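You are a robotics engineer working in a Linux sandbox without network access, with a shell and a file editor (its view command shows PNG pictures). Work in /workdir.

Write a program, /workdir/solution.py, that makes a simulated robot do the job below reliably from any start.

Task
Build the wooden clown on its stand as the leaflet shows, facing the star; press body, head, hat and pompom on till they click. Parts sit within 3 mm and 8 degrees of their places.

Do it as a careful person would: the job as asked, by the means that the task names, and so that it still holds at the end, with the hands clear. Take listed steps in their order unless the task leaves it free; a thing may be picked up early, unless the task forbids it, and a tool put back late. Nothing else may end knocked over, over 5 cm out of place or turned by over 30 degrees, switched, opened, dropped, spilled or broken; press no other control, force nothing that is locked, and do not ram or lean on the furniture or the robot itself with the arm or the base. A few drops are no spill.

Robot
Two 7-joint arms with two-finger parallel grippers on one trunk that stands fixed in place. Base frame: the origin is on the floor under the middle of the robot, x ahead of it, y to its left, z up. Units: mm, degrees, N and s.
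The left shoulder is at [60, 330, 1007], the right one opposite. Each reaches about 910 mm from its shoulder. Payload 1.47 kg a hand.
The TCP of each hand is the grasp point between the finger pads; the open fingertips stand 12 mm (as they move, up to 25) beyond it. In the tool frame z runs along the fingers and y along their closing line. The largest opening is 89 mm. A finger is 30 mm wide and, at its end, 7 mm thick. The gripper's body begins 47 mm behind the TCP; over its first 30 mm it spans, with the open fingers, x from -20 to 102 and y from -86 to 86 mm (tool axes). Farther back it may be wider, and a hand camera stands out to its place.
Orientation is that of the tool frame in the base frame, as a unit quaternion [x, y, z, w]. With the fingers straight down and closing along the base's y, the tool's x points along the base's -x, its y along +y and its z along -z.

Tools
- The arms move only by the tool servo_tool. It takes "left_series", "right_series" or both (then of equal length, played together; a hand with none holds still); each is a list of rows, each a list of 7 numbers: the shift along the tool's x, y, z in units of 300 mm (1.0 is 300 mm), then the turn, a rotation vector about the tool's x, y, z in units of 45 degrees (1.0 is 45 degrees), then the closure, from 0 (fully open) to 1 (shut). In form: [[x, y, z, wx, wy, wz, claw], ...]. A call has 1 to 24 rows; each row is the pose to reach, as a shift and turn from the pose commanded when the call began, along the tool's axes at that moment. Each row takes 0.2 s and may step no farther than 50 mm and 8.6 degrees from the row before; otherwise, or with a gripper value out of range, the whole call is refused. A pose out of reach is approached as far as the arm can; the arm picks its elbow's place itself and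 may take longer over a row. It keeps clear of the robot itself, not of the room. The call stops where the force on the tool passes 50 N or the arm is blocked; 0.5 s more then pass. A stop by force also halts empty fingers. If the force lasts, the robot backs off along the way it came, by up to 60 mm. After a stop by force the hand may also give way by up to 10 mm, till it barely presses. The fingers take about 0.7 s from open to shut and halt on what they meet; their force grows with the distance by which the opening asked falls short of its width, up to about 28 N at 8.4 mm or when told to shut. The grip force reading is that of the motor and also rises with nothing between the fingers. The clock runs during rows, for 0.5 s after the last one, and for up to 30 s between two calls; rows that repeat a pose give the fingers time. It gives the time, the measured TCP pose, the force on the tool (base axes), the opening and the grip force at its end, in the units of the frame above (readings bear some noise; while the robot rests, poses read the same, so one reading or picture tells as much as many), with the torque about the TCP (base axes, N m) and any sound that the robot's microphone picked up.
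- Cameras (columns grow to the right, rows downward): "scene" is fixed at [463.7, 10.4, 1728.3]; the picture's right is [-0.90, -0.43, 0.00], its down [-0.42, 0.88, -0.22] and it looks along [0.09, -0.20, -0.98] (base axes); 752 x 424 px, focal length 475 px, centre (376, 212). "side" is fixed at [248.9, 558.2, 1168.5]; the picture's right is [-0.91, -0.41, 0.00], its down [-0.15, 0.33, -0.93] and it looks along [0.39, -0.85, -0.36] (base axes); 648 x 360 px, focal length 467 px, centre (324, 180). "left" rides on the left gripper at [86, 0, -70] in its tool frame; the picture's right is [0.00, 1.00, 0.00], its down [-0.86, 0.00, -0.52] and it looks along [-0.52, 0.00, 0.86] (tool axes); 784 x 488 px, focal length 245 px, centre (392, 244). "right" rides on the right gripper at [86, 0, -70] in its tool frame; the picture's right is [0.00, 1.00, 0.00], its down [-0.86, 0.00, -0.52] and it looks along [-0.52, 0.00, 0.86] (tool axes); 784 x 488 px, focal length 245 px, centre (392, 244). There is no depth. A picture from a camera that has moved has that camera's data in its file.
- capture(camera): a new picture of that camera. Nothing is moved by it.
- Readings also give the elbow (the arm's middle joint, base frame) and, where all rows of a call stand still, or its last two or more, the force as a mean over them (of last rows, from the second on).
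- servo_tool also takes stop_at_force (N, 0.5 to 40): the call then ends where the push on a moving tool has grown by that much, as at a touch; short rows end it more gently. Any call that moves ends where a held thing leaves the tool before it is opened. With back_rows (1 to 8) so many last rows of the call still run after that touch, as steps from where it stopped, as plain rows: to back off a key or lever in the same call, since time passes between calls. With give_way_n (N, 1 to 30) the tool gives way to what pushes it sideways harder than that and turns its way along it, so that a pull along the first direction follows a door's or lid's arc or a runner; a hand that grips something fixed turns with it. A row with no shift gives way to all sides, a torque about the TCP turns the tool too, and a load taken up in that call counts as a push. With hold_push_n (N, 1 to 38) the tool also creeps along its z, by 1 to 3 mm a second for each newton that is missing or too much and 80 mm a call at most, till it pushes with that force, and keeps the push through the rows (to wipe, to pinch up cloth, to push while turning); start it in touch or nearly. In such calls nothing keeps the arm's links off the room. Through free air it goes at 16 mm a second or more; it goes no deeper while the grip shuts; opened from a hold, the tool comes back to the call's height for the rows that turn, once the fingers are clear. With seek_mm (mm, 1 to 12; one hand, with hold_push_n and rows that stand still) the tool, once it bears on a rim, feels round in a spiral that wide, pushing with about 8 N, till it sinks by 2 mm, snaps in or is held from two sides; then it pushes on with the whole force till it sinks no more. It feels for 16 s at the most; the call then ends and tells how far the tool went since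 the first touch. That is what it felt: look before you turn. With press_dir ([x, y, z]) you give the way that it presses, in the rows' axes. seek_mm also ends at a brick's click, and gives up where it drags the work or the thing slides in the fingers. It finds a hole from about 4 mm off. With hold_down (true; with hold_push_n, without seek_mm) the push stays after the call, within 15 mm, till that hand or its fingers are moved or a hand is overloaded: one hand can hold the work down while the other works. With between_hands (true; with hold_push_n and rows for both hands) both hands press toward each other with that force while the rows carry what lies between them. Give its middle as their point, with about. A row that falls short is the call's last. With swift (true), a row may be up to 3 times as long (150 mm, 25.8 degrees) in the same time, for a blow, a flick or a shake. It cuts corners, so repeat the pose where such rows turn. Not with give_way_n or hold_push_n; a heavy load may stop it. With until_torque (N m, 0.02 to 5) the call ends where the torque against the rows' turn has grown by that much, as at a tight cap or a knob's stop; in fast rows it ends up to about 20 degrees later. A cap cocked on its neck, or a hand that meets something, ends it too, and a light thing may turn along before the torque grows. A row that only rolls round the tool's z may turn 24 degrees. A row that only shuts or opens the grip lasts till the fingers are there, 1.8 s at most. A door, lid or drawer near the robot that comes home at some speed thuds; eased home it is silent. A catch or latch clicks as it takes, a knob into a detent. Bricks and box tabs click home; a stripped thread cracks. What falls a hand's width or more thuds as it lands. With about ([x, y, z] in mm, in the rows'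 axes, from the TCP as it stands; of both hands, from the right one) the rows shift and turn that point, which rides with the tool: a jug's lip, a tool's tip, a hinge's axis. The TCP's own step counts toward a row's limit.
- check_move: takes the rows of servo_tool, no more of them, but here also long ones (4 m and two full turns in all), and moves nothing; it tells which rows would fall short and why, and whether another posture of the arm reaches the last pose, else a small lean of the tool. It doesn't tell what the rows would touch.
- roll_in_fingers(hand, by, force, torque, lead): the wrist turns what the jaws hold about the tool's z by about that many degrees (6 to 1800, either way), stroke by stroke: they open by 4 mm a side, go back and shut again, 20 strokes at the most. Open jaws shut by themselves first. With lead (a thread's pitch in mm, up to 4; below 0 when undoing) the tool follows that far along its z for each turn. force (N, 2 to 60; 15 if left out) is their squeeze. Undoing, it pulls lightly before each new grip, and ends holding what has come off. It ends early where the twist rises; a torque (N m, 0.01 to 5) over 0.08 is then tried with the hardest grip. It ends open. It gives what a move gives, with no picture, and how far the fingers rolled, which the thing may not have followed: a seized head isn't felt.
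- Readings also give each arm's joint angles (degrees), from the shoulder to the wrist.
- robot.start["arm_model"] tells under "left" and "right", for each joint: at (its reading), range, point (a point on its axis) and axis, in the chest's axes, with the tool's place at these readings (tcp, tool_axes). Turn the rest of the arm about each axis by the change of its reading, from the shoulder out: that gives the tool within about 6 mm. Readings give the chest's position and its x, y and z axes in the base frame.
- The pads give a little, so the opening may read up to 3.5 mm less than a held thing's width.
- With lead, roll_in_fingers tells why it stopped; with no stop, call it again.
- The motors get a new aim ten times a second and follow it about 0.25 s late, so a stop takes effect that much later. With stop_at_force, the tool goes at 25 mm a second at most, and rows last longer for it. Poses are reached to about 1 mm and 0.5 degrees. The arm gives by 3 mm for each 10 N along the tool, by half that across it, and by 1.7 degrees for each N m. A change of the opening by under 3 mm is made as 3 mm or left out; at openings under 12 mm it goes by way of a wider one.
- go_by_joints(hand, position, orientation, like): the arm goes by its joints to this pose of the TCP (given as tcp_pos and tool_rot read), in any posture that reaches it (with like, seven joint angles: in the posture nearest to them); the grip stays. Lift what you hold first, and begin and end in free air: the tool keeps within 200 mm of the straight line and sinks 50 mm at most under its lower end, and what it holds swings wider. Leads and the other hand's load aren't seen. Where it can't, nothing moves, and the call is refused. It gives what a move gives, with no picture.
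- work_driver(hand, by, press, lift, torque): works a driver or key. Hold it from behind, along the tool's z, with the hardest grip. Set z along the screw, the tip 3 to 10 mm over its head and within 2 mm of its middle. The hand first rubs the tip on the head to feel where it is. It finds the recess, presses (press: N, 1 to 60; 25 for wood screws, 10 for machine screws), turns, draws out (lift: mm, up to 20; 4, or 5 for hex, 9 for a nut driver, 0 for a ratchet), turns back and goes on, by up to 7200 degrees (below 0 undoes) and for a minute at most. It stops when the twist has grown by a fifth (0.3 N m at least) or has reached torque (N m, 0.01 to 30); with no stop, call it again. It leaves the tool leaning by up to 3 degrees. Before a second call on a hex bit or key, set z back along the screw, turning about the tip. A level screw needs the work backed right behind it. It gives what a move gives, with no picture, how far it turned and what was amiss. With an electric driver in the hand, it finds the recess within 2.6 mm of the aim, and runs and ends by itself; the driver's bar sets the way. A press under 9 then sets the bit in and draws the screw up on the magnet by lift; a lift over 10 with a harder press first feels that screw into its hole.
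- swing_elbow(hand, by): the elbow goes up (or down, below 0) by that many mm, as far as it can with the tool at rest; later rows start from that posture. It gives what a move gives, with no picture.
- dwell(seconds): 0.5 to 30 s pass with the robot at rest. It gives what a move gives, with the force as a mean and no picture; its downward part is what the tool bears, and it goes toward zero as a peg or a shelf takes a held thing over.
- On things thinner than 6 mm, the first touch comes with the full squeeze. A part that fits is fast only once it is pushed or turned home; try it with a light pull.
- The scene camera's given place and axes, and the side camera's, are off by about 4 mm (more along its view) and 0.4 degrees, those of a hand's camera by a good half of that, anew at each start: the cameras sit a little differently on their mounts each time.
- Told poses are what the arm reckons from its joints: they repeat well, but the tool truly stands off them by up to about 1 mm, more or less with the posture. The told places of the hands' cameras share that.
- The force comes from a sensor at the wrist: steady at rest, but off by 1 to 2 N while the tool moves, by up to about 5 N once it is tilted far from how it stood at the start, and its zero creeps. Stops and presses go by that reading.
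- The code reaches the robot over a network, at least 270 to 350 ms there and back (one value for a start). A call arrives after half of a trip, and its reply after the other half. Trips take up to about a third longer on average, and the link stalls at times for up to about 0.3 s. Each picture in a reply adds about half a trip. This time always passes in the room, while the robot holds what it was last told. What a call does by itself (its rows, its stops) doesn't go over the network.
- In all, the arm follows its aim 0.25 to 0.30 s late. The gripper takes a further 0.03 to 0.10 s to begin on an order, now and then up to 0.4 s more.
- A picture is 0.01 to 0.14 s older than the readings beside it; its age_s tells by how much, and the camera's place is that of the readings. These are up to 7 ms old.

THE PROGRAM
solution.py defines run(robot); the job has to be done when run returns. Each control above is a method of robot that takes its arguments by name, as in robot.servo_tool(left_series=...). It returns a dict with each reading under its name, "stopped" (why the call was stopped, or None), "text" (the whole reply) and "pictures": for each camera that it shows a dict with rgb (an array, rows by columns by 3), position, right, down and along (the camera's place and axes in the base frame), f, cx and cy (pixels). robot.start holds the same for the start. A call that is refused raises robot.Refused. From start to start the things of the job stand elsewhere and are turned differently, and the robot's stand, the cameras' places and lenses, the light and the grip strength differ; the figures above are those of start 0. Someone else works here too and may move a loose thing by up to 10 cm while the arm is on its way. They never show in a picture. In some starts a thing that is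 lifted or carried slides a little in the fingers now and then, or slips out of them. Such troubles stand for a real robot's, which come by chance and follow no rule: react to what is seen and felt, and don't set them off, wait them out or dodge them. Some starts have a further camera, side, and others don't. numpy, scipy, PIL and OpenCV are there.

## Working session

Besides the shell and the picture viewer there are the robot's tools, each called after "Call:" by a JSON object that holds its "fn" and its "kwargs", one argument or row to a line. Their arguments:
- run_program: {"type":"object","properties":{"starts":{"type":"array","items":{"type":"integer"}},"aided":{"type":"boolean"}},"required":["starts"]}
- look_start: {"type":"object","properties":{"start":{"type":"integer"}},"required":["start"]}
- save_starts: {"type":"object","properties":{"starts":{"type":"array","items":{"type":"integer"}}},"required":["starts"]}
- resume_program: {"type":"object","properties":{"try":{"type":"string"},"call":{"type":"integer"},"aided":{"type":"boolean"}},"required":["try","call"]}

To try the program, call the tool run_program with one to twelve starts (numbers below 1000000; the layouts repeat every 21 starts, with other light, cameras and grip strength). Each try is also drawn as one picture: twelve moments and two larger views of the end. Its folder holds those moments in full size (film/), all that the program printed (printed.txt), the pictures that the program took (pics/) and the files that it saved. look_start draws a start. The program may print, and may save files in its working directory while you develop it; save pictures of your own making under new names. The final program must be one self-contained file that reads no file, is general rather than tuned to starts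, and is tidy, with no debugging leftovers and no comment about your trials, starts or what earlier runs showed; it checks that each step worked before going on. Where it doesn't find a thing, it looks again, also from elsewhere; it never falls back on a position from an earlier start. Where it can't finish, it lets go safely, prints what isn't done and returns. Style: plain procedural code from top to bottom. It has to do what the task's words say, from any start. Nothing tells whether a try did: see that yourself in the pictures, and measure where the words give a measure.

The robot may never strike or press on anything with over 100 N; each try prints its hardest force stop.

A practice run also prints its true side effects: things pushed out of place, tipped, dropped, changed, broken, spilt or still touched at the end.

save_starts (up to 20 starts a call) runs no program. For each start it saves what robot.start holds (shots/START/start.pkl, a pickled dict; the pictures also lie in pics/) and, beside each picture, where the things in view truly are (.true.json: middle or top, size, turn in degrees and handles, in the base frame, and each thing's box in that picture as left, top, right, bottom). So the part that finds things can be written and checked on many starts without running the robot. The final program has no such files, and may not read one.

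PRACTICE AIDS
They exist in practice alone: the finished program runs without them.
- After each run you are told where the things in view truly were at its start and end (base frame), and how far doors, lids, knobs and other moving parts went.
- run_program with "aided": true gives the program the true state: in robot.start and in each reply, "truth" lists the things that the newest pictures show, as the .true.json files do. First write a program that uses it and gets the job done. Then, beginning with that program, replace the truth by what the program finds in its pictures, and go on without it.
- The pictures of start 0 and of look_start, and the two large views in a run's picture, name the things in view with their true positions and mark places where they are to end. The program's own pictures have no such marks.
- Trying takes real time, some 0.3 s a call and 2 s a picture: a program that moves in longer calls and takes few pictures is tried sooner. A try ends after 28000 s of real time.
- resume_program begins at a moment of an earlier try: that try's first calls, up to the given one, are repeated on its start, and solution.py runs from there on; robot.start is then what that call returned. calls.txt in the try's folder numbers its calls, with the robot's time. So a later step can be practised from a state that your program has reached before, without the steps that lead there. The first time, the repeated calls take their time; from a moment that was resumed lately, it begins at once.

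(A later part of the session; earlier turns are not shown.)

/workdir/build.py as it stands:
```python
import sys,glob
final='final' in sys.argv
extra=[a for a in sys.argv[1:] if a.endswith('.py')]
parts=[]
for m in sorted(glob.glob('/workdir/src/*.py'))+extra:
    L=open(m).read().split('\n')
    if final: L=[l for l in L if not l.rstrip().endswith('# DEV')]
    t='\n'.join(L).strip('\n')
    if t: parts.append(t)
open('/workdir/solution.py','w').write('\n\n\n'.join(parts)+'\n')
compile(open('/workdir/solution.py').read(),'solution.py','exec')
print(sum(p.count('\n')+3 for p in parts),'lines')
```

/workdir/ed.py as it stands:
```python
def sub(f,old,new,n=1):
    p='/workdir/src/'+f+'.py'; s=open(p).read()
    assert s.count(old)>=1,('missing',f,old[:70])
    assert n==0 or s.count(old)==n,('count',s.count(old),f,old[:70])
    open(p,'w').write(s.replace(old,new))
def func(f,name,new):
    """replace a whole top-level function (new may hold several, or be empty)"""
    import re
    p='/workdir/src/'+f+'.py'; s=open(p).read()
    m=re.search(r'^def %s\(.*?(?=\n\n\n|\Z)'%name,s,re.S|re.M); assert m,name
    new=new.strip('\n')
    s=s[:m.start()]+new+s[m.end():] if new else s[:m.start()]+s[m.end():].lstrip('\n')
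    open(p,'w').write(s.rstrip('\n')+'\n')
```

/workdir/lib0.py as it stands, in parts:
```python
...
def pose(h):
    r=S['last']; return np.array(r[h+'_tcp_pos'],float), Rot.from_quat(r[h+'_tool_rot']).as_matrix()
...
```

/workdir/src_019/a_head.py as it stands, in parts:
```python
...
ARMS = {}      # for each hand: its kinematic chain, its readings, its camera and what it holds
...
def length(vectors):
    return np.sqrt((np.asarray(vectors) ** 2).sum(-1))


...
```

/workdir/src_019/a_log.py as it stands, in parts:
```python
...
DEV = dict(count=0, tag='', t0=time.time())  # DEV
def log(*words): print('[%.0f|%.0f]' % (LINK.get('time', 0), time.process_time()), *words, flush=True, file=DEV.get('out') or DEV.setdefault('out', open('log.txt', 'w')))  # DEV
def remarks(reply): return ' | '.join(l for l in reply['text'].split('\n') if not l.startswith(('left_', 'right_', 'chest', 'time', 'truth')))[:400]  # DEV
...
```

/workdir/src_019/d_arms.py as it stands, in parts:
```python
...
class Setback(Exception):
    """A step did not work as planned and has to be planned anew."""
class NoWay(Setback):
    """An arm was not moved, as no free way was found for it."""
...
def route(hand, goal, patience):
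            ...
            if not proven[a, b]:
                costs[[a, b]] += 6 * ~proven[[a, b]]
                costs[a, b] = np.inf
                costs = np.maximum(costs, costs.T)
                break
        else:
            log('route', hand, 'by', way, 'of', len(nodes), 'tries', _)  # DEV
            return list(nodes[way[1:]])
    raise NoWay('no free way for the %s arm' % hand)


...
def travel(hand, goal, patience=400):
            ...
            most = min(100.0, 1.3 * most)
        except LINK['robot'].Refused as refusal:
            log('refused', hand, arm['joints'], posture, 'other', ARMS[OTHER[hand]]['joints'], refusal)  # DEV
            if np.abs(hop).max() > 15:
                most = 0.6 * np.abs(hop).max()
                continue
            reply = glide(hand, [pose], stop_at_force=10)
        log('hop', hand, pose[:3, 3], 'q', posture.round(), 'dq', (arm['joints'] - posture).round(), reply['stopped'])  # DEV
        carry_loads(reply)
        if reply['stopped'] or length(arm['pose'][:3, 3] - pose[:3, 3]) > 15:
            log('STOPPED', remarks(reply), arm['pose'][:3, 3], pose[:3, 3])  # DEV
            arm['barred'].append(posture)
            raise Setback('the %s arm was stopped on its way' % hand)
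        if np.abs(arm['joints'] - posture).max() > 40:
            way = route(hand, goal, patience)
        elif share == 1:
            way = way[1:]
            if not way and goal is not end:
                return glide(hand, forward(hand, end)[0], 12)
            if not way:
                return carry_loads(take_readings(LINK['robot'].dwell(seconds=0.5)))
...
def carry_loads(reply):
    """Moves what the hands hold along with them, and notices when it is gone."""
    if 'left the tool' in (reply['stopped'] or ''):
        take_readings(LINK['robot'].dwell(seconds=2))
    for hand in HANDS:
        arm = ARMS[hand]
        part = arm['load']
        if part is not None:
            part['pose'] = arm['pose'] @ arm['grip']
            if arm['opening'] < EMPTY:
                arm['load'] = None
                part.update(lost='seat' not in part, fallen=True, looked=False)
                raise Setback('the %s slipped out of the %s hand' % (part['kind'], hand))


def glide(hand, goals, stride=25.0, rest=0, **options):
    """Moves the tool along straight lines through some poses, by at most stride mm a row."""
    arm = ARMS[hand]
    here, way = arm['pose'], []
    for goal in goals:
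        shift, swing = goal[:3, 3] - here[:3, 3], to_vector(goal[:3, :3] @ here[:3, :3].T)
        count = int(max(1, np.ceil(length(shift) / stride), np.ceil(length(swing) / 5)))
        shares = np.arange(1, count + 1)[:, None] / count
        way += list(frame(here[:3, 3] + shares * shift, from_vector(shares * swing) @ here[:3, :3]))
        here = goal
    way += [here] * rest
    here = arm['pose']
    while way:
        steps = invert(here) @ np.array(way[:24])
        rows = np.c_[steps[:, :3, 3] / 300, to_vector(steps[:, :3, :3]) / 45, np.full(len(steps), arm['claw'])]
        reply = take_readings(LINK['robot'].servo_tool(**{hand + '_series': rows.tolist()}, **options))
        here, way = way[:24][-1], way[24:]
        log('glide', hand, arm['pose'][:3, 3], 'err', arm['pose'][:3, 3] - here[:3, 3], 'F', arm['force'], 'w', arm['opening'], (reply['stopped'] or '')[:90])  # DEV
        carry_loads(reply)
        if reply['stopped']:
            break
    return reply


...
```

```bash
cd /workdir && sed -n 176,192p runs/019_start44/log.txt | cut -c1-260; echo; sed -n 174,184p runs/019_start48/log.txt | cut -c1-260;  echo; sed -n 1375,1384p runs/019_start48/log.txt | cut -c1-260; grep -l "left the tool" runs/*/log.txt | wc -l; grep -h -A3 "left the tool" runs/01[5-8]*/log.txt | cut -c1-200 | head -80
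```

```text
[160|55] picture p018 right shoe mount
[160|55]   rival score 1.54 support 0.85 against 1.54 0.85 <err [-0.7  0.   0.4] tilt 1/1 yaw -3>
[160|56]   rival score 1.56 support 0.88 against 1.54 0.85 <err [-0.7 -0.1  0.4] tilt 2/1 yaw -0>
[160|56] hold shoe 3 support 0.85 of 216 score 1.54 shift [ 0.5 -0.8 -0.4] turn [-0.2 -1.2 -3.6] <err [-0.7  0.   0.4] tilt 1/1 yaw -3>   
[160|56]   fitted shoe 0.87/214 <err [-0.5  0.1  0.6] tilt 2/1 yaw -1> stand 0.94/640 <err [-0.5 -0.3 -0.5] tilt 0/0 yaw -0> spread [0.3 0.3 0.3 0.8 0.4 0.6]
[160|56]   line up: shift [ -1.    0.5 -11.4] swing 5.0
[163|56] glide right [ 660.5 -104.5  844.1] err [ 0.8  0.6 -0.4] F [-0.3 -0.9  0.2] w 0.0 stopped in row 2 (right hand): the held thing left the tool; the commanded pose is now the
[166|56] SETBACK the shoe slipped out of the right hand
[167|56] hop left [ 420.  380. 1080.] q [ -9. -39.  -1. 138.   3.  60. -11.] dq [ 73.  64. -24.  -9.  19. -76. -78.] stopped (right hand): the held thing left the tool; the commanded pose is now the measured one
[169|56] STOPPED stopped (right hand): the held thing left the tool; the commanded pose is now the measured one [563.1 -16.2 863.1] [ 420.  380. 1080.]
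[169|56] SETBACK the left arm was stopped on its way
[172|57] glide right [ 660.1 -104.5  859.8] err [-0.4  0.3 -0.4] F [-0.1 -0.5 -0.2] w 0.0 
[175|57] hop right [ 400. -330. 1090.] q [ -1. -44.  -0. 140.   2.  64.  -7.] dq [ 0. -0. -0.  0.  0.  0.  0.] None
[176|59] SETBACK no free way for the left arm
[181|61] glide right [ 399.7 -329.7 1090.1] err [-0.3  0.3  0.1] F [ 0.  -0.3  0.2] w 0.0 
[181|63] SETBACK no free way for the left arm
[187|66] glide right [ 400.  -330.6 1089.7] err [ 0.  -0.6 -0.3] F [-0.1 -0.4 -0.1] w 0.0 

[182|57] == shoe mount right tilt 0 width 23.0
[182|57] route right by [0, np.int32(96), np.int32(1)] of 143 tries 5
[185|57] hop right [637.8 -89.6 865.1] q [18. 30.  6. 96. -8. 46. 34.] dq [-1.  0.  1. -0. -1. -0.  1.] None
[188|57] hop right [678.1 -94.  865.6] q [ 19.  40.   3.  78.  -4.  58. -51.] dq [ 0. -1.  0.  1.  0. -1.  7.] stopped (right hand): the held thing left the tool; the commanded pose is now the measured one
[191|57] SETBACK the shoe slipped out of the right hand
[193|58] hop right [ 615.8 -159.9  838.2] q [ 18.  25.  -1. 107.  -3.  41. -48.] dq [-0. -0.  0.  0. -0. -0.  0.] None
[194|58] watch right no. 0 cost 3.0 range 105 slope 23 azimuth -33
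[194|58] picture p019 right shoe mount
[197|58] hop right [632.3 -78.9 870.3] q [  9.  26.   8. 108.  63.  37.  22.] dq [ 1.  0. -1. -0.  0.  0.  0.] None
[199|58] watch right no. 0 cost 4.4 range 105 slope 49 azimuth 87
[199|58] picture p020 right shoe mount

[1412|244] hold hair 1 support 0.87 of 81 score 1.62 shift [-0.5  0.1  0.6] turn [0.1 0.1 0.1] <err [ 0.  -0.6 -1. ] tilt 0/0 yaw 0>   
[1412|244] == hair mount right tilt 45 width 44.0
[1412|245] route right by [0, np.int32(27), np.int32(92), np.int32(1)] of 114 tries 31
[1416|245] hop right [ 642.2 -329.9  809.3] q [ 20.  46. -12.  81. -24.  73.  75.] dq [ 0. -0. -1.  0.  0. -0.  2.] stopped (right hand): the held thing left the tool; the commanded pose is now the measured one
[1419|245] SETBACK the hair slipped out of the right hand
[1419|245] route right by [0, np.int32(35), np.int32(1)] of 38 tries 1
[1421|245] hop right [ 613.  -332.7  906.1] q [ 16.  14.  -6. 117. -48.  48.  61.] dq [ 2. -0. -2.  0.  0. -0. -0.] None
[1423|245] hop right [ 565.7 -375.5  841.7] q [  9.  10. -12. 135. -61.  21.  17.] dq [-2. -0.  2. -0. -1.  0.  1.] None
[1424|245] watch right no. 0 cost 3.3 range 105 slope 26 azimuth -56
[1424|245] picture p199 right hair mount
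19
[2249|413] glide right [ 554.9 -165.   790.7] err [ -1.7   0.2 -19.3] F [ 0.2  0.5 -0.5] w 0.0 stopped in row 3 (right hand): the held thing left the tool; the commanded pose is now the
[2252|413] SETBACK the pompom slipped out of the right hand
[2252|414] route right by [0, np.int32(6), np.int32(1)] of 40 tries 1
[2254|414] hop right [ 561.2 -180.6  848.7] q [  16.   20.   -5.  111.   22.   54. -114.] dq [-3. -0.  4.  0. -1. -0.  1.] None
--
[211|59] hop right [762.2 -17.2 965.1] q [ 20.  40.   6.  74. -14.  34.  73.] dq [ -1.   4.  -1.  -2.   7.  -0. -23.] stopped (right hand): the held thing left the tool; the commanded pose is now the 
[214|59] SETBACK the shoe slipped out of the right hand
[214|60] route right by [0, np.int32(3), np.int32(1)] of 56 tries 0
[217|60] hop right [718.5 -67.2 878. ] q [ 34.  44.  -8.  76. -29.  51.   9.] dq [-0. -0.  0.  0. -0. -0.  0.] None
--
[1708|322] glide right [ 695.  -113.3  947.3] err [ -1.1  -1.6 -10.5] F [ 1.  -0.4 -0.3] w 0.0 stopped in row 2 (right hand): the held thing left the tool; the commanded pose is now the
[1711|322] SETBACK the pompom slipped out of the right hand
[1713|322] hop left [ 663.1  205.4 1007.2] q [ 32.   6. -20. 122.  25.  12. -51.] dq [-1. -0.  1.  0. -1. -0.  1.] None
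[1716|322] hop left [ 420.  380. 1080.] q [ -9. -39.  -1. 139.   3.  60. -11.] dq [ 1. -0. -0.  0. -0. -0.  0.] None
--
[1719|322] hop right [ 508.2 -109.1  892.4] q [  9.  33.  -2.  92.  40.  91. -82.] dq [-13.  17.   5. -14.  42.  -0. -41.] stopped (right hand): the held thing left the tool; the commanded pose is now
[1722|322] HEARD  thud, thud
[1722|322] STOPPED heard: thud | stopped (right hand): the held thing left the tool; the commanded pose is now the measured one [ 678.2 -105.5  941.7] [ 508.2 -109.1  892.4]
[1722|322] SETBACK the right arm was stopped on its way
[1722|323] route right by [0, np.int32(43), np.int32(3), np.int32(1)] of 53 tries 11
[1724|323] hop right [ 649.2 -136.3 1008.3] q [  20.   13.   -9.  104.   38.   46. -102.] dq [-1. -0.  1. -0. -0. -0.  0.] None
--
[161|42] glide right [621.6 -56.6 845.8] err [-0.4 -0.5 -0.6] F [-0.5  0.2 -0.1] w 0.0 stopped in row 1 (right hand): the held thing left the tool; the commanded pose is now the
[164|42] SETBACK the shoe slipped out of the right hand
[167|42] hop left [ 420.  380. 1080.] q [ -9. -39.  -1. 139.   3.  61. -11.] dq [-0.  0. -0. -0.  0. -0.  0.] None
[169|42] route right by [0, np.int32(60), np.int32(1)] of 61 tries 3
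--
[873|128] hop left [690.1  -5.4 892.7] q [ 26.  35.   2.  92.   5.  26. -70.] dq [-1. -0.  1.  0.  0.  0. -1.] stopped (left hand): the held thing left the tool; the commanded pose is now the measured
[876|128] SETBACK the arm slipped out of the left hand
[879|128] hop left [ 420.  380. 1080.] q [ -9. -39.  -1. 139.   3.  60. -11.] dq [ 1. -0. -1.  0. -0. -0.  0.] None
[884|129] hop right [708.4 -17.5 913. ] q [ 48.  50. -13.  69. -54.  64. -98.] dq [-0.  0.  1. -1. -0.  1. -0.] None
--
[1107|152] glide left [ 555.6 -285.4  809.5] err [0.5 0.8 0.2] F [ 0.   0.  -0.8] w 21.6 stopped in row 5 (left hand): the held thing left the tool; the commanded pose is now the 
[1110|152] SETBACK the head slipped out of the left hand
[1112|152] hop left [ 617.5   44.7 1012. ] q [ 10.  11.  15. 107.  17.  36. -33.] dq [ 1. -0. -1.  0.  0. -0. -0.] None
[1115|152] hop left [ 420.  380. 1080.] q [ -9. -39.  -1. 139.   3.  60. -11.] dq [ 0. -0. -0.  0. -0. -0. -0.] None
--
[740|106] glide right [ 616.8 -147.7  875.7] err [-0.8  1.1  0.1] F [-0.2  0.6  0.6] w 61.6 stopped in row 1 (left hand): the held thing left the tool; the commanded pose is now the 
[742|106] SETBACK the arm slipped out of the left hand
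[744|106] glide left [588.1 -71.1 881.6] err [-0.2 -0.2  0.3] F [ 2.1 -0.1 -2.7] w 0.0 
[744|106] route left by [0, np.int32(19), np.int32(18), np.int32(1)] of 194 tries 0
--
[1681|222] glide right [696.5 117.7 882.7] err [ 3.1 -0.2 26.2] F [-0.1  1.2  0.2] w 0.0 stopped in row 3 (right hand): the held thing left the tool; the commanded pose is now the
[1684|222] SETBACK the balloon slipped out of the right hand
[1684|222] route right by [0, np.int32(31), np.int32(22), np.int32(1)] of 145 tries 1
[1686|222] hop right [ 695.9   -2.  1125.5] q [ 35.  18.  -6.  89. -29.  31.  87.] dq [ 1. -0. -1.  0.  1.  0. -0.] None
--
[964|142] hop right [691.3 -44.  926. ] q [ 32.  50.  -4.  52. -15.  77. 124.] dq [-6. -5.  5. 13.  9.  8. -3.] stopped (right hand): the held thing left the tool; the commanded pose is now the measur
[967|142] SETBACK the arm slipped out of the right hand
[969|142] hop right [620.9 -10.6 837.1] q [ 36.  42.  -3.  79. -12.  60. 152.] dq [ 1. -0. -2.  0.  2. -0. -1.] None
[970|142] watch right no. 0 cost 3.4 range 105 slope 14 azimuth -24
--
[1892|268] hop right [ 700.5 -334.3  960.5] q [ 12.  26. -14.  87.   1.  57.  37.] dq [-1. -0.  2. -0. -1. -0.  0.] stopped (right hand): the held thing left the tool; the commanded pose is now the me
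[1894|268] SETBACK the balloon slipped out of the right hand
[1897|269] hop right [ 663.7 -384.   840.7] q [  7.  25.  -9. 113. -38.  26.  -4.] dq [ 1.  0. -2.  0.  1. -0. -1.] None
[1898|269] watch right no. 0 cost 3.2 range 105 slope 27 azimuth -60
--
[897|135] hop left [ 566.8 -107.9  866.6] q [ 70.  41. -21. 116.  37. -32.  47.] dq [ 3.  1.  1. -4.  6. -3. 64.] stopped (right hand): the held thing left the tool; the commanded pose is now the meas
[900|135] SETBACK the arm slipped out of the right hand
[900|136] route left by [0, np.int32(71), np.int32(1)] of 171 tries 2
[903|136] hop left [518.6  57.  893.8] q [ 39.   5.  -9. 133.  59.  19.  49.] dq [ 3. -0. -3.  0. -0. -0.  1.] None
--
[1961|276] hop left [686.9 -46.1 945.3] q [  61.   42.  -26.  104.   36.  -27. -106.] dq [-16. -12.  11.   6.  17.  20.  11.] stopped (right hand): the held thing left the tool; the commanded pose is 
[1964|276] SETBACK the pompom slipped out of the right hand
[1967|276] hop left [ 420.  380. 1080.] q [ -9. -39.  -1. 139.   3.  60. -11.] dq [ 0.  0. -0. -0. -0. -0.  0.] None
[1970|277] glide right [ 682.  -141.6  997. ] err [-0.4 -0.1 -0.4] F [ 0.7  0.9 -0.1] w 0.0 
--
[2409|423] glide right [ 682.1 -115.9  961.7] err [  0.5  -1.4 -25. ] F [ 0.3 -0.2 -0.2] w 0.0 stopped in row 3 (right hand): the held thing left the tool; the commanded pose is now the
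[2412|423] route right by [0, np.int32(8), np.int32(1)] of 43 tries 2
[2413|423] hop right [ 635.5 -132.3 1002.5] q [ 60.  38. -21. 104. -94.  90. 141.] dq [-0. -0.  0.  0. -0.  0. -0.] None
[2415|423] hop right [ 647.2 -173.5  924.1] q [  45.   29.  -11.  120. -111.   74.  107.] dq [-1.  0.  1. -0. -0.  0. -0.] None
--
[297|98] glide right [678.1 -30.1 809.5] err [ 0.4  0.3 29.7] F [-0.1  0.2  0.2] w 0.0 stopped in row 7 (right hand): the held thing left the tool; the commanded pose is now the
[300|98] SETBACK the shoe slipped out of the right hand
[300|99] route left by [0, np.int32(102), np.int32(1)] of 189 tries 37
[302|99] hop left [524.5  69.8 898.9] q [ 35.   5.   0. 132. -79.  29.  86.] dq [ 1.  0. -1.  0. -0.  0.  0.] None
--
[945|172] hop right [701.6 -70.  873.6] q [ 16.  46.   3.  68.  13.  61. -73.] dq [ 25.  11.   1. -10.  -5.  -6.  26.] stopped (right hand): the held thing left the tool; the commanded pose is now the
[948|172] SETBACK the bead slipped out of the right hand
[950|172] hop right [ 588.1 -105.9 1064.2] q [ 14.   6.   6.  99.   9.  60. -31.] dq [ 1. -0. -1.  0. -0. -0.  0.] None
```

```bash
cd /workdir && cat > e.py <<'EOF'
from ed import *
sub('d_arms', """        carry_loads(reply)
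        if reply['stopped'] or length(arm['pose'][:3, 3] - pose[:3, 3]) > 15:
            log('STOPPED', remarks(reply), arm['pose'][:3, 3], pose[:3, 3])  # DEV
            arm['barred'].append(posture)
""", """        if carry_loads(reply):
            continue
        if reply['stopped'] or length(arm['pose'][:3, 3] - pose[:3, 3]) > 15:
            log('STOPPED', remarks(reply), arm['pose'][:3, 3], pose[:3, 3])  # DEV
            arm['barred'].append(arm['joints'] + 6 * hop / np.abs(hop).max())
""")
sub('d_arms', """    \"\"\"Moves what the hands hold along with them, and notices when it is gone.\"\"\"
    if 'left the tool' in (reply['stopped'] or ''):
        take_readings""", """    \"\"\"Moves what the hands hold along with them and notices when it is gone; tells of a stop by false alarm.\"\"\"
    alarm = 'left the tool' in (reply['stopped'] or '')
    if alarm:
        take_readings""")
sub('d_arms', """                raise Setback('the %s slipped out of the %s hand' % (part['kind'], hand))
""", """                raise Setback('the %s slipped out of the %s hand' % (part['kind'], hand))
    return alarm
""")
sub('d_arms', "def glide(hand, goals, stride=25.0, rest=0, **options):", "def glide(hand, goals, stride=25.0, rest=0, resume=True, **options):")
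sub('d_arms', """        carry_loads(reply)
        if reply['stopped']:
            break
    return reply""", """        if carry_loads(reply) and resume:
            return glide(hand, goals, stride, rest, False, **options)
        if reply['stopped']:
            break
    return reply""")
sub('d_arms', """    raise NoWay('no free way for the %s arm' % hand)""", """    if patience > 200:
        ARMS[hand]['barred'] = []
    raise NoWay('no free way for the %s arm' % hand)""")
EOF
./py e.py; cat lean.py; ./py lean.py 019; ./py lean.py 018; grep -n -i "balloon" src/b_shapes*.py; grep -n "stand" src/b_shapes*.py
```

```text
import sys,glob,pickle,re,numpy as np
def rel(t,s):
    a=np.radians(s['yaw']); d=np.array(t['centre'][:2])-s['centre'][:2]
    return np.array([d[0]*np.cos(a)+d[1]*np.sin(a),-d[0]*np.sin(a)+d[1]*np.cos(a)]),t['centre'][2]-740
for run in sys.argv[1:]:
  for r in sorted(glob.glob(f'runs/{run}*')):
    out=[];last=None;stand=None
    for f in sorted(glob.glob(r+'/p*.pkl'))[100:]:
        s=pickle.load(open(f,'rb')); T={t['name']:t for t in s['truth'] or []}
        stand=T.get('doll stand',stand)
        if 'clown head' in T and stand and abs(rel(T['clown head'],stand)[1]-151)<2.5 and np.hypot(*rel(T['clown head'],stand)[0])<9:
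            held=any(v is not None for v in s['loads'].values())
            key=(s['tag'].split()[0]+'*'*held,T['clown head']['tilt'])
            if key!=last: out.append('%s %d'%key)
            last=key
        for n in ('pompom','clown hat'):
            if n in T and stand and rel(T[n],stand)[1]>180 and np.hypot(*rel(T[n],stand)[0])<9: globals()[n[-3:]]=(rel(T[n],stand)[0].round(1),T[n]['tilt'])
    print(r[5:],', '.join(out)[:230],'| hat',globals().pop('hat',''),'pom',globals().pop('pom',''))
019_start42 head 0, hair 0, hair* 0, hair* 3, hair* 2, hair 2, hat 2, hat* 2, hat* 3, hat 1, pompom 1, pompom* 1, pompom 1, balloon 1, balloon* 1, balloon* 0, balloon 0, check 0 | hat (array([-0.,  0.]), 0) pom (array([-0.,  0.]), 0)
019_start43 head 1, hair 1, hair* 1, hair 1, hat 1, hat* 1, hat* 0, hat 0, pompom 0, pompom* 0, pompom 1, balloon 1, balloon* 1, balloon 1, check 1 | hat (array([-1. , -0.3]), 1) pom (array([-1. , -0.3]), 1)
019_start44  | hat  pom 
019_start46 head 4, hair 4, hair* 4, hair* 2, hair 2, hat 2, hat* 2, hat 2, pompom 2, pompom* 2, pompom* 1, pompom 2, pompom 1, balloon 1, balloon* 1, balloon 0, check 0 | hat (array([ 0., -0.]), 0) pom (array([ 0., -0.]), 0)
019_start47 head 0, hair 0, hair* 0, hair 0, hat 0, hat* 0, hat 0, pompom 0, pompom* 0, pompom 1, balloon 1, balloon* 1, balloon 1, check 1 | hat (array([-0.8,  1.2]), 1) pom (array([-0.8,  1.2]), 1)
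019_start48 head 2, hair 2, hair* 2, hair 2, hair* 2, hair* 1, hair 1, hat 1, hat* 1, hat 0, pompom 0, pompom* 0, pompom* 1, pompom 1, balloon 1, balloon* 1, balloon 0, check 0 | hat (array([-0.9, -0.4]), 0) pom (array([-0.9, -0.4]), 0)
019_start50 head 4, hair 4, hair* 4, hair* 3, hair 3, hat 3, hat* 3, hat* 2, hat 1, pompom 1, pompom* 1, pompom 0, balloon 0, balloon* 0, balloon 0, check 0 | hat (array([0., 1.]), 0) pom (array([0., 1.]), 0)
019_start51 head 2, hair 2, hair* 2, hair* 1, hair 1, hat 1, hat* 1, hat 2, hat 1, pompom 1, pompom* 1, pompom 1, balloon 1, balloon* 1, balloon 1, check 1 | hat (array([0.9, 1.1]), 1) pom (array([0.9, 1.1]), 1)
019_start53 head 1, hair 1, hair* 1, hair 1, hat 1, hat* 1, hat 1, pompom 1, pompom* 1, pompom 1, balloon 1, balloon* 1, balloon 1, check 1 | hat (array([-1.,  1.]), 1) pom (array([-1.,  1.]), 1)
019_start54 head 0, hair 0, hair* 0, hair* 2, hair 1, hat 1, hat* 1, hat 0, pompom 0, pompom* 0, pompom 1, balloon 1, balloon* 1, balloon 1, check 1 | hat (array([-0.,  1.]), 1) pom (array([-0.,  1.]), 1)
018_start24 head 3, hair 3, hair* 3, hair* 2, hair 2, hat 2, hat* 2, hat* 1, hat 1, pompom 1, pompom* 1, pompom 2, pompom 1, balloon 1, balloon* 1, balloon 1, check 1 | hat (array([1., 0.]), 1) pom (array([1., 0.]), 1)
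018_start28 head 2, hair 2, hair* 2, hair 2, hat 2, hat* 2, hat* 1, hat 2, pompom 2, pompom* 2, pompom 2, pompom 0, balloon 0, balloon* 0, balloon 0, check 0 | hat (array([ 0., -0.]), 0) pom (array([ 0., -0.]), 0)
018_start31  | hat  pom 
018_start34 head 4, hair 4, hair* 4, hair* 2, hair* 3, hair 2, hat 2, hat* 2, hat* 3, hat 3, pompom 3, pompom* 3, pompom 3, pompom 1, balloon 1, balloon* 1, balloon 1, check 1, check 0 | hat (array([ 0., -0.]), 0) pom (array([ 0., -0.]), 0)
018_start35  | hat  pom 
018_start37  | hat  pom 
018_start39 head 0, hair 0, hair* 0, hair 0, hat 0, hat* 0, hat* 1, hat 1, pompom 1, pompom* 1, pompom 1, balloon 1, balloon* 1, balloon 1, check 1 | hat (array([-1. , -0.1]), 1) pom (array([-1.1,  0.9]), 1)
018_start41 head 1, hair 1, hair* 1, hair 1, hat 1, hat* 1, hat 0, pompom 0, pompom* 0, pompom* 1, pompom 1, balloon 1, balloon* 1, balloon* 0, balloon 0, check 0 | hat (array([-1.,  0.]), 0) pom (array([-1.,  0.]), 0)
src/b_shapes.py:6:RACK_HOLES = (82, 10, -75)       # along the rack; the balloon comes in the first
src/b_shapes2.py:42:        balloon=[lathe((GREEN,), [(3, 81.5), (7.4, 86), (11.5, 93), (13.4, 100), (12.4, 107), (8.6, 112.5), (3, 115)]),
src/b_shapes2.py:4:        stand=[block((DARK,), (-55.7, 55.7, -41.7, 41.7, 0), (-55.7, 55.7, -41.7, 41.7, 13.8), 0.5),
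src/b_shapes3.py:69:    """How far the fingertips stand beyond the TCP; they swing forward as they shut."""
```

```bash
cd /workdir && cat src/b_shapes2.py src/b_shapes3.py; cat > t1.py <<'EOF'
import json,glob
for s in range(21):
    for f in sorted(glob.glob('shots/%d/pics/*scene.true.json'%s))[:1]:
        d=json.load(open(f))
        things=d if isinstance(d,list) else d.get('things',d)
        for t in things:
            if 'balloon' in t['name'] or 'rack' in t['name']: print(s,{k:v for k,v in t.items() if k!='box'})
EOF
./py t1.py | head -50
```

```text
def part_pieces():
    """Every part has its origin where it is seated, z up and its front towards -y."""
    return dict(
        stand=[block((DARK,), (-55.7, 55.7, -41.7, 41.7, 0), (-55.7, 55.7, -41.7, 41.7, 13.8), 0.5),
               peg(3, 13.8, 73.1, (-15, 0, 0)), peg(3, 13.8, 73.1, (15, 0, 0)),
               lathe((YELLOW,), [(5.5, 13.8), (5.5, 14.1)], (0, -32.7, 0), rough=1.2),
               hole(2.7, (41.9, 28.1, 13.8), 0.5)],
        rack=[block((WOOD,), (-95, 95, -21.8, 21.8, 0), (-95, 95, -21.8, 21.8, 16))]
        + [hole(3.1, (x, 0, 16)) for x in RACK_HOLES[1:]],
        shoe=[lathe((RED,), [(9.8, 0), (10.3, 3), (10.4, 9), (9.2, 12.3)]),
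              lathe((RED,), [(9.2, 0), (11.1, 2.4), (11.7, 5.1), (11.1, 7.8), (9.1, 10.3), (6.2, 12.1), (2.5, 13.1)],
                    (0, -18.8, 0)),
              lathe((RED,), [(3, -2.9), (6.4, -1.8), (9.2, 0)], (0, -18.8, 0), rough=0.5),
              block((RED,), (-9.3, 9.3, -19, 0, 0.9), (-9.3, 9.3, -19, 0, 8.1)),
              hole(3.5, (0, 0, 12.3)), hole(3.5, (0, 0, 0))],
        frill=[lathe((WHITE, BLUE), [(4, 0), (13.2, 1.3), (13.2, 6.7), (4, 8)], rough=1.0),
               hole(3.2, (0, 0, 8), 4.0), hole(3.2, (0, 0, 0), 4.0)],
        bead=bands([(8.9, 0), (11.1, 3.2), (12.3, 6.8), (12.8, 10.1), (12.8, 13.7), (12.3, 17),
                    (11.1, 20.6), (8.9, 23.8)], range(8)) + [hole(3.6, (0, 0, z)) for z in (0, 23.8)],
        body=[lathe((BLUE,), [(23.4, 0), (27.7, 3), (29.1, 10), (29.3, 18), (28.5, 29), (25.8, 39), (24.6, 39.9)],
                    depth=0.64, boxy=2.6),
              lathe((BLUE,), [(8.4, 39.9), (8.4, 52.8)]), peg(4, 52.8, 74.9)]
        + [ball((YELLOW,), 3.6, (0, y, z), rough=0.7) for y, z in ((-19.5, 11), (-19, 22), (-17.5, 33))]
        + [hole(3.4, (x, 0, 0)) for x in (-15, 15)] + [hole(3.1, (x, 0, 39.9)) for x in (-19, 19)],
        arm=[ball((YELLOW,), 7.8, (0, 0, 8)),
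             lathe((YELLOW,), [(5.3, 5), (6.4, 12), (7.2, 20), (5.9, 30.1)], (0, 0, 8), 'x'),
             lathe((WHITE,), [(6.7, 30.1), (6.7, 32.8)], (0, 0, 8), 'x', rough=0.45),
             ball((WHITE,), 5.4, (39, 0, 8), 1.3, axis='x'), ball((WHITE,), 2.1, (37.1, 0, 14.5)),
             peg(3, 1, -9.1)],
        ruff=[lathe((WHITE, BLUE), [(4, 0), (26.5, 1.2), (26.5, 6.8), (4, 8)], rough=1.0),
              hole(4.3, (0, 0, 8), 4.0), hole(4.3, (0, 0, 0), 4.0)],
        head=[lathe((WHITE,), [(12.3, 0), (16.1, 3), (19.9, 7.5), (22.4, 13), (23.3, 18), (23.3, 22), (22.5, 26),
                               (20.5, 31), (16.9, 36), (11.8, 39.9)]),
              ball((RED,), 4.4, (0, -24.4, 16.8), weight=2.0), peg(2.9, 39.9, 58.7), hole(4.5, (0, 0, 0)),
              cheek(-49.6), cheek(49.6)],
        hair=[lathe((RED,), [(23.1, 0), (26.3, 2), (26.7, 5), (26.1, 7.5), (4, 7.9)], rough=1.2),
              hole(3.4, (0, 0, 8), 5.0), hole(3.4, (0, 0, 0), 5.0)],
        hat=bands([(14.5, 0), (14.6, 3), (14.5, 7.6), (12.2, 12.4), (10.2, 16.7), (7.8, 21.4), (5.6, 25.9)],
                  (0, 2, 3, 4, 5, 6)) + [peg(2.5, 25.9, 32.3), hole(3.1, (0, 0, 0))],
        pompom=[lathe((WHITE, DARK), [(4.9, 0), (6.9, 2), (7.9, 4)], rough=0.3), hole(2.5, (0, 0, 0)),
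                lathe((WHITE, DARK), [(7.9, 4), (9.2, 7.5), (8.5, 12), (6.2, 15), (2, 17.2)], rough=0.6)],
        balloon=[lathe((GREEN,), [(3, 81.5), (7.4, 86), (11.5, 93), (13.4, 100), (12.4, 107), (8.6, 112.5), (3, 115)]),
                 peg(2.4, 81.5, 0)])
def surface(pieces, spacing):
    """Points over the outside of some pieces, with their normals and the index of their piece."""
    rng = np.random.default_rng(0)
    found = []
    for index, piece in enumerate(pieces):
        faces = piece['faces']
        areas = length(np.cross(faces[:, 1] - faces[:, 0], faces[:, 2] - faces[:, 0])) / 2
        count = int(np.ceil(areas.sum() / spacing ** 2))
        face = np.searchsorted(np.cumsum(areas), (np.arange(count) + 0.5) / count * areas.sum())
        points = (rng.dirichlet([1, 1, 1], count)[:, :, None] * faces[face]).sum(1)
        normals = piece['normals'][face]
        outside = distance_to(pieces[:index] + pieces[index + 1:], points + 0.1 * normals) > 0
        found.append((points[outside], normals[outside], np.full(outside.sum(), index)))
    return [np.concatenate(column) for column in zip(*found)]


def distance_to(pieces, points):
    """How far points (... x 3) are from the nearest piece, at least; below zero inside."""
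    nearest = np.full(points.shape[:-1], np.inf, np.float32)
    flat = points.reshape(-1, 3).T.astype(np.float32)
    for piece in pieces:
        planes = piece['planes'].astype(np.float32)
        nearest = np.minimum(nearest, (planes[:, :3] @ flat + planes[:, 3:]).max(0).reshape(nearest.shape))
    return nearest


def thin_out(points, spacing):
    """The indices of one point in each cell of a grid."""
    cells = np.floor(points / spacing).astype(np.int64) @ [1, 1 << 20, 1 << 40]
    return np.unique(cells, return_index=True)[1]


def resting_turns(hull, centre):
    """Orientations in which a body with this hull and centre of mass comes to rest on a table."""
    rng = np.random.default_rng(0)
    downs = unit(rng.normal(size=(200, 3)))
    for spread in np.geomspace(0.1, 0.005, 30):
        tries = unit(downs[:, None] + spread * rng.normal(size=(1, 12, 3)) * (np.arange(12) > 0)[:, None])
        downs = tries[np.arange(len(downs)), (tries @ (hull - centre).T).max(2).argmin(1)]
    return swing_between(downs, -UP)


def build_models():
    for kind, pieces in part_pieces().items():
        points, normals, owner = surface(pieces, 0.8)
        core = [piece for piece in pieces if piece['colours'] and piece['rough'] < 0.5]
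        core += [lathe((WHITE,), CORES[kind])] if kind in CORES else []
        corners, skin = np.concatenate([piece['corners'] for piece in core]), surface(core, 0.8)[0]
        middle, hull = skin.mean(0), corners[ConvexHull(corners).vertices]
        probes, weights = [], []
        for index, piece in enumerate(pieces):
            own = np.random.default_rng(0).permutation(np.flatnonzero(owner == index))
            if len(own):
                chosen = own[thin_out(points[own] / (len(own) ** 0.33 * 0.8) + 0.5 * normals[own], 1)]
                probes += list(chosen)
                weights += [len(own) ** 0.6 / len(chosen)] * len(chosen)
        MODELS[kind] = dict(pieces=pieces, middle=middle, radius=length(corners - middle).max(), hull=hull,
                            core=core, points=skin[thin_out(skin, 2.2)], rests=resting_turns(hull, middle),
                            probes=points[probes], normals=normals[probes], weights=np.array(weights) / sum(weights),
                            colours=np.array([(*pieces[i]['colours'], DARK)[0] for i in owner[probes]]))
        if kind in SPINS:
            marks = np.flatnonzero([SPINS[kind][0] in pieces[i]['colours'] for i in owner])
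            marks = np.random.default_rng(0).permutation(marks)[:60]
            MODELS[kind].update(marks=points[marks], facings=normals[marks])
        MODELS[kind]['box'] = (corners.min(0) + corners.max(0)) / 2  # DEV


def fingertip(opening):
    """How far the fingertips stand beyond the TCP; they swing forward as they shut."""
    return np.sqrt(55 ** 2 - (np.asarray(opening) / 2 - 9) ** 2) - 30.04


def hand_pieces(opening):
    """The gripper in the tool frame: the pads first, then the rest of the fingers, body and camera."""
    opening = round(float(opening) * 2) / 2
    if ('hand', opening) not in MODELS:
        y, z = opening / 2, fingertip(opening)
        finger = [((-15.2, 15.2, y, y + 6.8, z), (-15.5, 15.5, y, y + 7.2, z - 38)),
                  ((-10, 10, y + 6, y + 13.5, z - 11), (-11, 11, y + 2, y + 17, z - 40)),
                  ((-13, 13, y + 1, y + 18, z - 38), (-13, 13, y + 6, y + 34, z - 62)),
                  ((-8, 8, y + 18, y + 42, z - 56), (-8, 8, 30, y + 36, -100)),
                  ((-13, 13, y + 4, y + 18, z - 48), (-13, 13, 12, 28, -76))]
        pieces = [solid((DARK,), block(HOLE, *ends)['corners'] * [1, side, 1]) for ends in finger for side in (1, -1)]
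        MODELS['hand', opening] = pieces + [
            block((WHITE,), (-19, 19, -42, 42, -47), (-38, 38, -52, 52, -110)),
            block((WHITE,), (-38, 38, -52, 52, -110), (-42, 42, -42, 42, -160)),
            block((DARK,), (-55, -25, -16, 16, -78), (-55, -25, -16, 16, -125)),
            block((DARK,), (72, 104, -16, 16, -62), (76, 116, -16, 16, -100)),
            block((DARK,), (76, 100, -7, 7, -88), (30, 52, -7, 7, -140))]
    return MODELS['hand', opening]
0 {'name': 'wooden balloon', 'centre': [725.0, 17.0, 801.0], 'size': [27.0, 27.0, 115.0], 'yaw': -90.0, 'tilt': 5, 'foot_top_z': [742.0, 860.0]}
1 {'name': 'wooden balloon', 'centre': [725.0, 17.0, 801.0], 'size': [27.0, 27.0, 115.0], 'yaw': -90.0, 'tilt': 5, 'foot_top_z': [742.0, 860.0]}
2 {'name': 'wooden balloon', 'centre': [725.0, 67.0, 801.0], 'size': [27.0, 27.0, 115.0], 'yaw': -90.0, 'tilt': 5, 'foot_top_z': [742.0, 860.0]}
3 {'name': 'wooden balloon', 'centre': [725.0, 67.0, 801.0], 'size': [27.0, 27.0, 115.0], 'yaw': -90.0, 'tilt': 5, 'foot_top_z': [742.0, 860.0]}
4 {'name': 'wooden balloon', 'centre': [725.0, 67.0, 801.0], 'size': [27.0, 27.0, 115.0], 'yaw': -90.0, 'tilt': 5, 'foot_top_z': [742.0, 860.0]}
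5 {'name': 'wooden balloon', 'centre': [725.0, 117.0, 801.0], 'size': [27.0, 27.0, 115.0], 'yaw': -90.0, 'tilt': 5, 'foot_top_z': [742.0, 860.0]}
6 {'name': 'wooden balloon', 'centre': [725.0, 117.0, 801.0], 'size': [27.0, 27.0, 115.0], 'yaw': -90.0, 'tilt': 5, 'foot_top_z': [742.0, 860.0]}
7 {'name': 'wooden balloon', 'centre': [725.0, 67.0, 801.0], 'size': [27.0, 27.0, 115.0], 'yaw': -90.0, 'tilt': 5, 'foot_top_z': [742.0, 860.0]}
8 {'name': 'wooden balloon', 'centre': [725.0, 117.0, 801.0], 'size': [27.0, 27.0, 115.0], 'yaw': -90.0, 'tilt': 5, 'foot_top_z': [742.0, 860.0]}
9 {'name': 'wooden balloon', 'centre': [725.0, 117.0, 801.0], 'size': [27.0, 27.0, 115.0], 'yaw': -90.0, 'tilt': 5, 'foot_top_z': [742.0, 860.0]}
10 {'name': 'wooden balloon', 'centre': [725.0, 117.0, 801.0], 'size': [27.0, 27.0, 115.0], 'yaw': -90.0, 'tilt': 5, 'foot_top_z': [742.0, 860.0]}
11 {'name': 'wooden balloon', 'centre': [725.0, 117.0, 801.0], 'size': [27.0, 27.0, 115.0], 'yaw': -90.0, 'tilt': 5, 'foot_top_z': [742.0, 860.0]}
12 {'name': 'wooden balloon', 'centre': [725.0, 17.0, 801.0], 'size': [27.0, 27.0, 115.0], 'yaw': -90.0, 'tilt': 5, 'foot_top_z': [742.0, 860.0]}
13 {'name': 'wooden balloon', 'centre': [725.0, 117.0, 801.0], 'size': [27.0, 27.0, 115.0], 'yaw': -90.0, 'tilt': 5, 'foot_top_z': [742.0, 860.0]}
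14 {'name': 'wooden balloon', 'centre': [725.0, 117.0, 801.0], 'size': [27.0, 27.0, 115.0], 'yaw': -90.0, 'tilt': 5, 'foot_top_z': [742.0, 860.0]}
15 {'name': 'wooden balloon', 'centre': [725.0, 117.0, 801.0], 'size': [27.0, 27.0, 115.0], 'yaw': -90.0, 'tilt': 5, 'foot_top_z': [742.0, 860.0]}
16 {'name': 'wooden balloon', 'centre': [725.0, 117.0, 801.0], 'size': [27.0, 27.0, 115.0], 'yaw': -90.0, 'tilt': 5, 'foot_top_z': [742.0, 860.0]}
17 {'name': 'wooden balloon', 'centre': [725.0, 117.0, 801.0], 'size': [27.0, 27.0, 115.0], 'yaw': -90.0, 'tilt': 5, 'foot_top_z': [742.0, 860.0]}
18 {'name': 'wooden balloon', 'centre': [725.0, 117.0, 801.0], 'size': [27.0, 27.0, 115.0], 'yaw': -90.0, 'tilt': 5, 'foot_top_z': [742.0, 860.0]}
19 {'name': 'wooden balloon', 'centre': [725.0, 117.0, 801.0], 'size': [27.0, 27.0, 115.0], 'yaw': -90.0, 'tilt': 5, 'foot_top_z': [742.0, 860.0]}
```

```bash
cd /workdir && cat > bal.py <<'EOF'
import sys,glob,pickle,re,numpy as np
def rel(t,s):
    a=np.radians(s['yaw']); d=np.array(t['centre'][:2])-s['centre'][:2]
    return np.array([d[0]*np.cos(a)+d[1]*np.sin(a),-d[0]*np.sin(a)+d[1]*np.cos(a)]),t['centre'][2]-740
for run in sys.argv[1:]:
  for r in sorted(glob.glob(f'runs/{run}*')):
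    last=None;stand=None
    for f in sorted(glob.glob(r+'/p*.pkl'))[-14:]:
        s=pickle.load(open(f,'rb')); T={t['name']:t for t in s['truth'] or []}
        stand=T.get('doll stand',stand)
        b=T.get('wooden balloon')
        if b and stand and s['tag'].startswith('check'): last=(b,stand)
    if last:
        b,stand=last; p,z=rel(b,stand); d=p-[42,28]
        print(r[5:],'off',d.round(1),'%.1f'%np.hypot(*d),'dir %.0f'%np.degrees(np.arctan2(d[1],d[0])),'z',z,'tilt',b.get('tilt'),b.get('foot_top_z'),'yaw',b['yaw'],'stand',stand['yaw'])
EOF
./py bal.py 014 015 016 017 018 019; ls runs/019_start47 | head; ls runs/019_start47 | tail -8
```

```text
015_start0 off [-0.6 -3.5] 3.5 dir -99 z 60.0 tilt 4 [742.0, 859.0] yaw 10.0 stand -169.0
015_start2 off [-3.4 -2.8] 4.4 dir -140 z 60.0 tilt 6 [741.0, 859.0] yaw 19.0 stand -96.0
015_start5 off [3.6 0.5] 3.7 dir 8 z 60.0 tilt 4 [742.0, 859.0] yaw 19.0 stand -80.0
015_start6 off [ 2.7 -0.3] 2.8 dir -7 z 60.0 tilt 4 [742.0, 859.0] yaw 8.0 stand -113.0
015_start9 off [-4.   1.3] 4.2 dir 161 z 60.0 tilt 5 [741.0, 859.0] yaw 15.0 stand -92.0
016_start1 off [0.6 3.8] 3.9 dir 82 z 60.0 tilt 4 [742.0, 859.0] yaw 49.0 stand -107.0
016_start12 off [ 0.6 -3.3] 3.3 dir -80 z 60.0 tilt 5 [742.0, 859.0] yaw 43.0 stand -91.0
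016_start13 off [-0.6  4.2] 4.3 dir 98 z 60.0 tilt 5 [742.0, 859.0] yaw -18.0 stand 177.0
016_start20 off [-2.6 -4.7] 5.4 dir -119 z 60.0 tilt 5 [742.0, 859.0] yaw -51.0 stand -179.0
016_start3 off [-4. -3.] 5.0 dir -143 z 60.0 tilt 6 [741.0, 859.0] yaw 14.0 stand -90.0
016_start4 off [-4.  -1.2] 4.2 dir -164 z 60.0 tilt 4 [742.0, 859.0] yaw -38.0 stand 173.0
016_start7 off [ 4.1 -0.7] 4.2 dir -10 z 60.0 tilt 4 [742.0, 859.0] yaw -47.0 stand 158.0
016_start8 off [4. 3.] 5.0 dir 37 z 60.0 tilt 6 [741.0, 859.0] yaw 8.0 stand -90.0
017_start11 off [2. 4.] 4.5 dir 63 z 60.0 tilt 6 [741.0, 859.0] yaw 15.0 stand -90.0
017_start14 off [-141.3 -192.6] 238.9 dir -126 z 8.0 tilt 84 [723.0, 774.0] yaw 76.0 stand -2.0
017_start15 off [-3.3  0.5] 3.4 dir 172 z 60.0 tilt 4 [742.0, 859.0] yaw -176.0 stand 85.0
017_start17 off [3.7 0.1] 3.7 dir 1 z 60.0 tilt 5 [742.0, 859.0] yaw 11.0 stand -95.0
017_start18 off [1.4 3.9] 4.1 dir 70 z 60.0 tilt 4 [742.0, 859.0] yaw 54.0 stand -95.0
017_start19 off [-3.8 -4. ] 5.5 dir -134 z 60.0 tilt 6 [741.0, 859.0] yaw -120.0 stand 45.0
017_start20 off [3. 5.] 5.8 dir 59 z 60.0 tilt 6 [741.0, 859.0] yaw -15.0 stand 180.0
017_start5 off [ 3.5 -0.5] 3.5 dir -8 z 60.0 tilt 4 [742.0, 859.0] yaw 7.0 stand -80.0
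018_start24 off [-4.1  3.3] 5.3 dir 141 z 60.0 tilt 7 [741.0, 859.0] yaw 14.0 stand -92.0
018_start28 off [ 0.4 -2.2] 2.3 dir -79 z 60.0 tilt 2 [742.0, 859.0] yaw -74.0 stand 158.0
018_start34 off [-4.3 -3. ] 5.2 dir -145 z 60.0 tilt 6 [741.0, 859.0] yaw -48.0 stand 177.0
018_start39 off [ 0.7 -3.4] 3.5 dir -79 z 60.0 tilt 5 [742.0, 859.0] yaw 13.0 stand -96.0
018_start41 off [3.5 2.2] 4.2 dir 32 z 60.0 tilt 5 [741.0, 859.0] yaw -17.0 stand -179.0
019_start42 off [ 0.3 -2.2] 2.2 dir -83 z 60.0 tilt 4 [742.0, 859.0] yaw -18.0 stand -168.0
019_start43 off [-0.3 -3.7] 3.7 dir -94 z 60.0 tilt 4 [742.0, 859.0] yaw 48.0 stand -107.0
019_start46 off [-0.5  3.9] 3.9 dir 97 z 60.0 tilt 5 [742.0, 859.0] yaw -20.0 stand 171.0
019_start47 off [-4.7  5. ] 6.9 dir 133 z 60.0 tilt 7 [741.0, 860.0] yaw 24.0 stand -80.0
019_start48 off [0.1 2.8] 2.8 dir 88 z 60.0 tilt 4 [742.0, 859.0] yaw 5.0 stand -114.0
019_start50 off [-3.  4.] 5.0 dir 127 z 60.0 tilt 5 [742.0, 859.0] yaw -36.0 stand -90.0
019_start51 off [ 4.3 -2.7] 5.1 dir -32 z 60.0 tilt 6 [741.0, 859.0] yaw 11.0 stand -94.0
019_start53 off [ 4.5 -0.2] 4.5 dir -2 z 60.0 tilt 5 [742.0, 859.0] yaw 14.0 stand -91.0
019_start54 off [0.4 4.7] 4.8 dir 85 z 60.0 tilt 4 [742.0, 859.0] yaw 39.0 stand -91.0
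calls.txt
film
film.png
log.txt
p001.pkl
p001.png
p002.pkl
p002.png
p003.pkl
p003.png
p261.png
p262.pkl
p262.png
p263.pkl
p263.png
pics
printed.txt
solution.py
```

```bash
cd /workdir && ./py build.py && for s in 42 43 46 47 48 50 51 53 54; do echo "--- $s"; grep -E "SETBACK|EXCEPTION" runs/019_start$s/log.txt | cut -c1-120; tail -1 runs/019_start$s/log.txt | cut -c1-20; done; ./lg 019_start42 0 | grep -n -i "ruff" | head -20
```

```text
2881 lines
--- 42
[606|124] SETBACK the stand is not where it was
[944|168] SETBACK the ruff missed its peg
[993|173] SETBACK the ruff missed its peg
[1385|222] SETBACK the pompom is not where it was
[1601|260] SETBACK the balloon missed its peg
[1776|278] hop right
--- 43
[1116|186] SETBACK the head has slid in the fingers
[1670|274] hop right
--- 46
[1654|239] hop right
--- 47
[145|50] SETBACK the right hand got no hold of the shoe
[927|187] SETBACK the left hand got no hold of the arm
[982|197] SETBACK the arm has slid in the fingers
[1005|203] SETBACK the arm has slid in the fingers
[1570|293] SETBACK the hair is not where it was
[1974|358] hop right
--- 48
[191|57] SETBACK the shoe slipped out of the right hand
[1419|245] SETBACK the hair slipped out of the right hand
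[1844|310] hop right
--- 50
[1707|356] hop right
--- 51
[134|53] SETBACK the shoe is not where it was
[1705|302] hop right
--- 53
[1757|357] hop right
--- 54
[1628|296] hop right
35:[868|162] == ruff pick right tilt 45 
36:[900|163] == ruff mount right tilt 45 
37:[944|168] SETBACK the ruff missed its peg
38:[944|169] == ruff mount right tilt 45 
39:[993|173] SETBACK the ruff missed its peg
44:[1026|181] == ruff mount right tilt 46 
45:[1079|187] SEAT ruff side 0.3 height 1.0 tilt 1.2 spin 0.0 None TRUE [ -0.8 1.2 117. ] tilt 1 yaw 177
```

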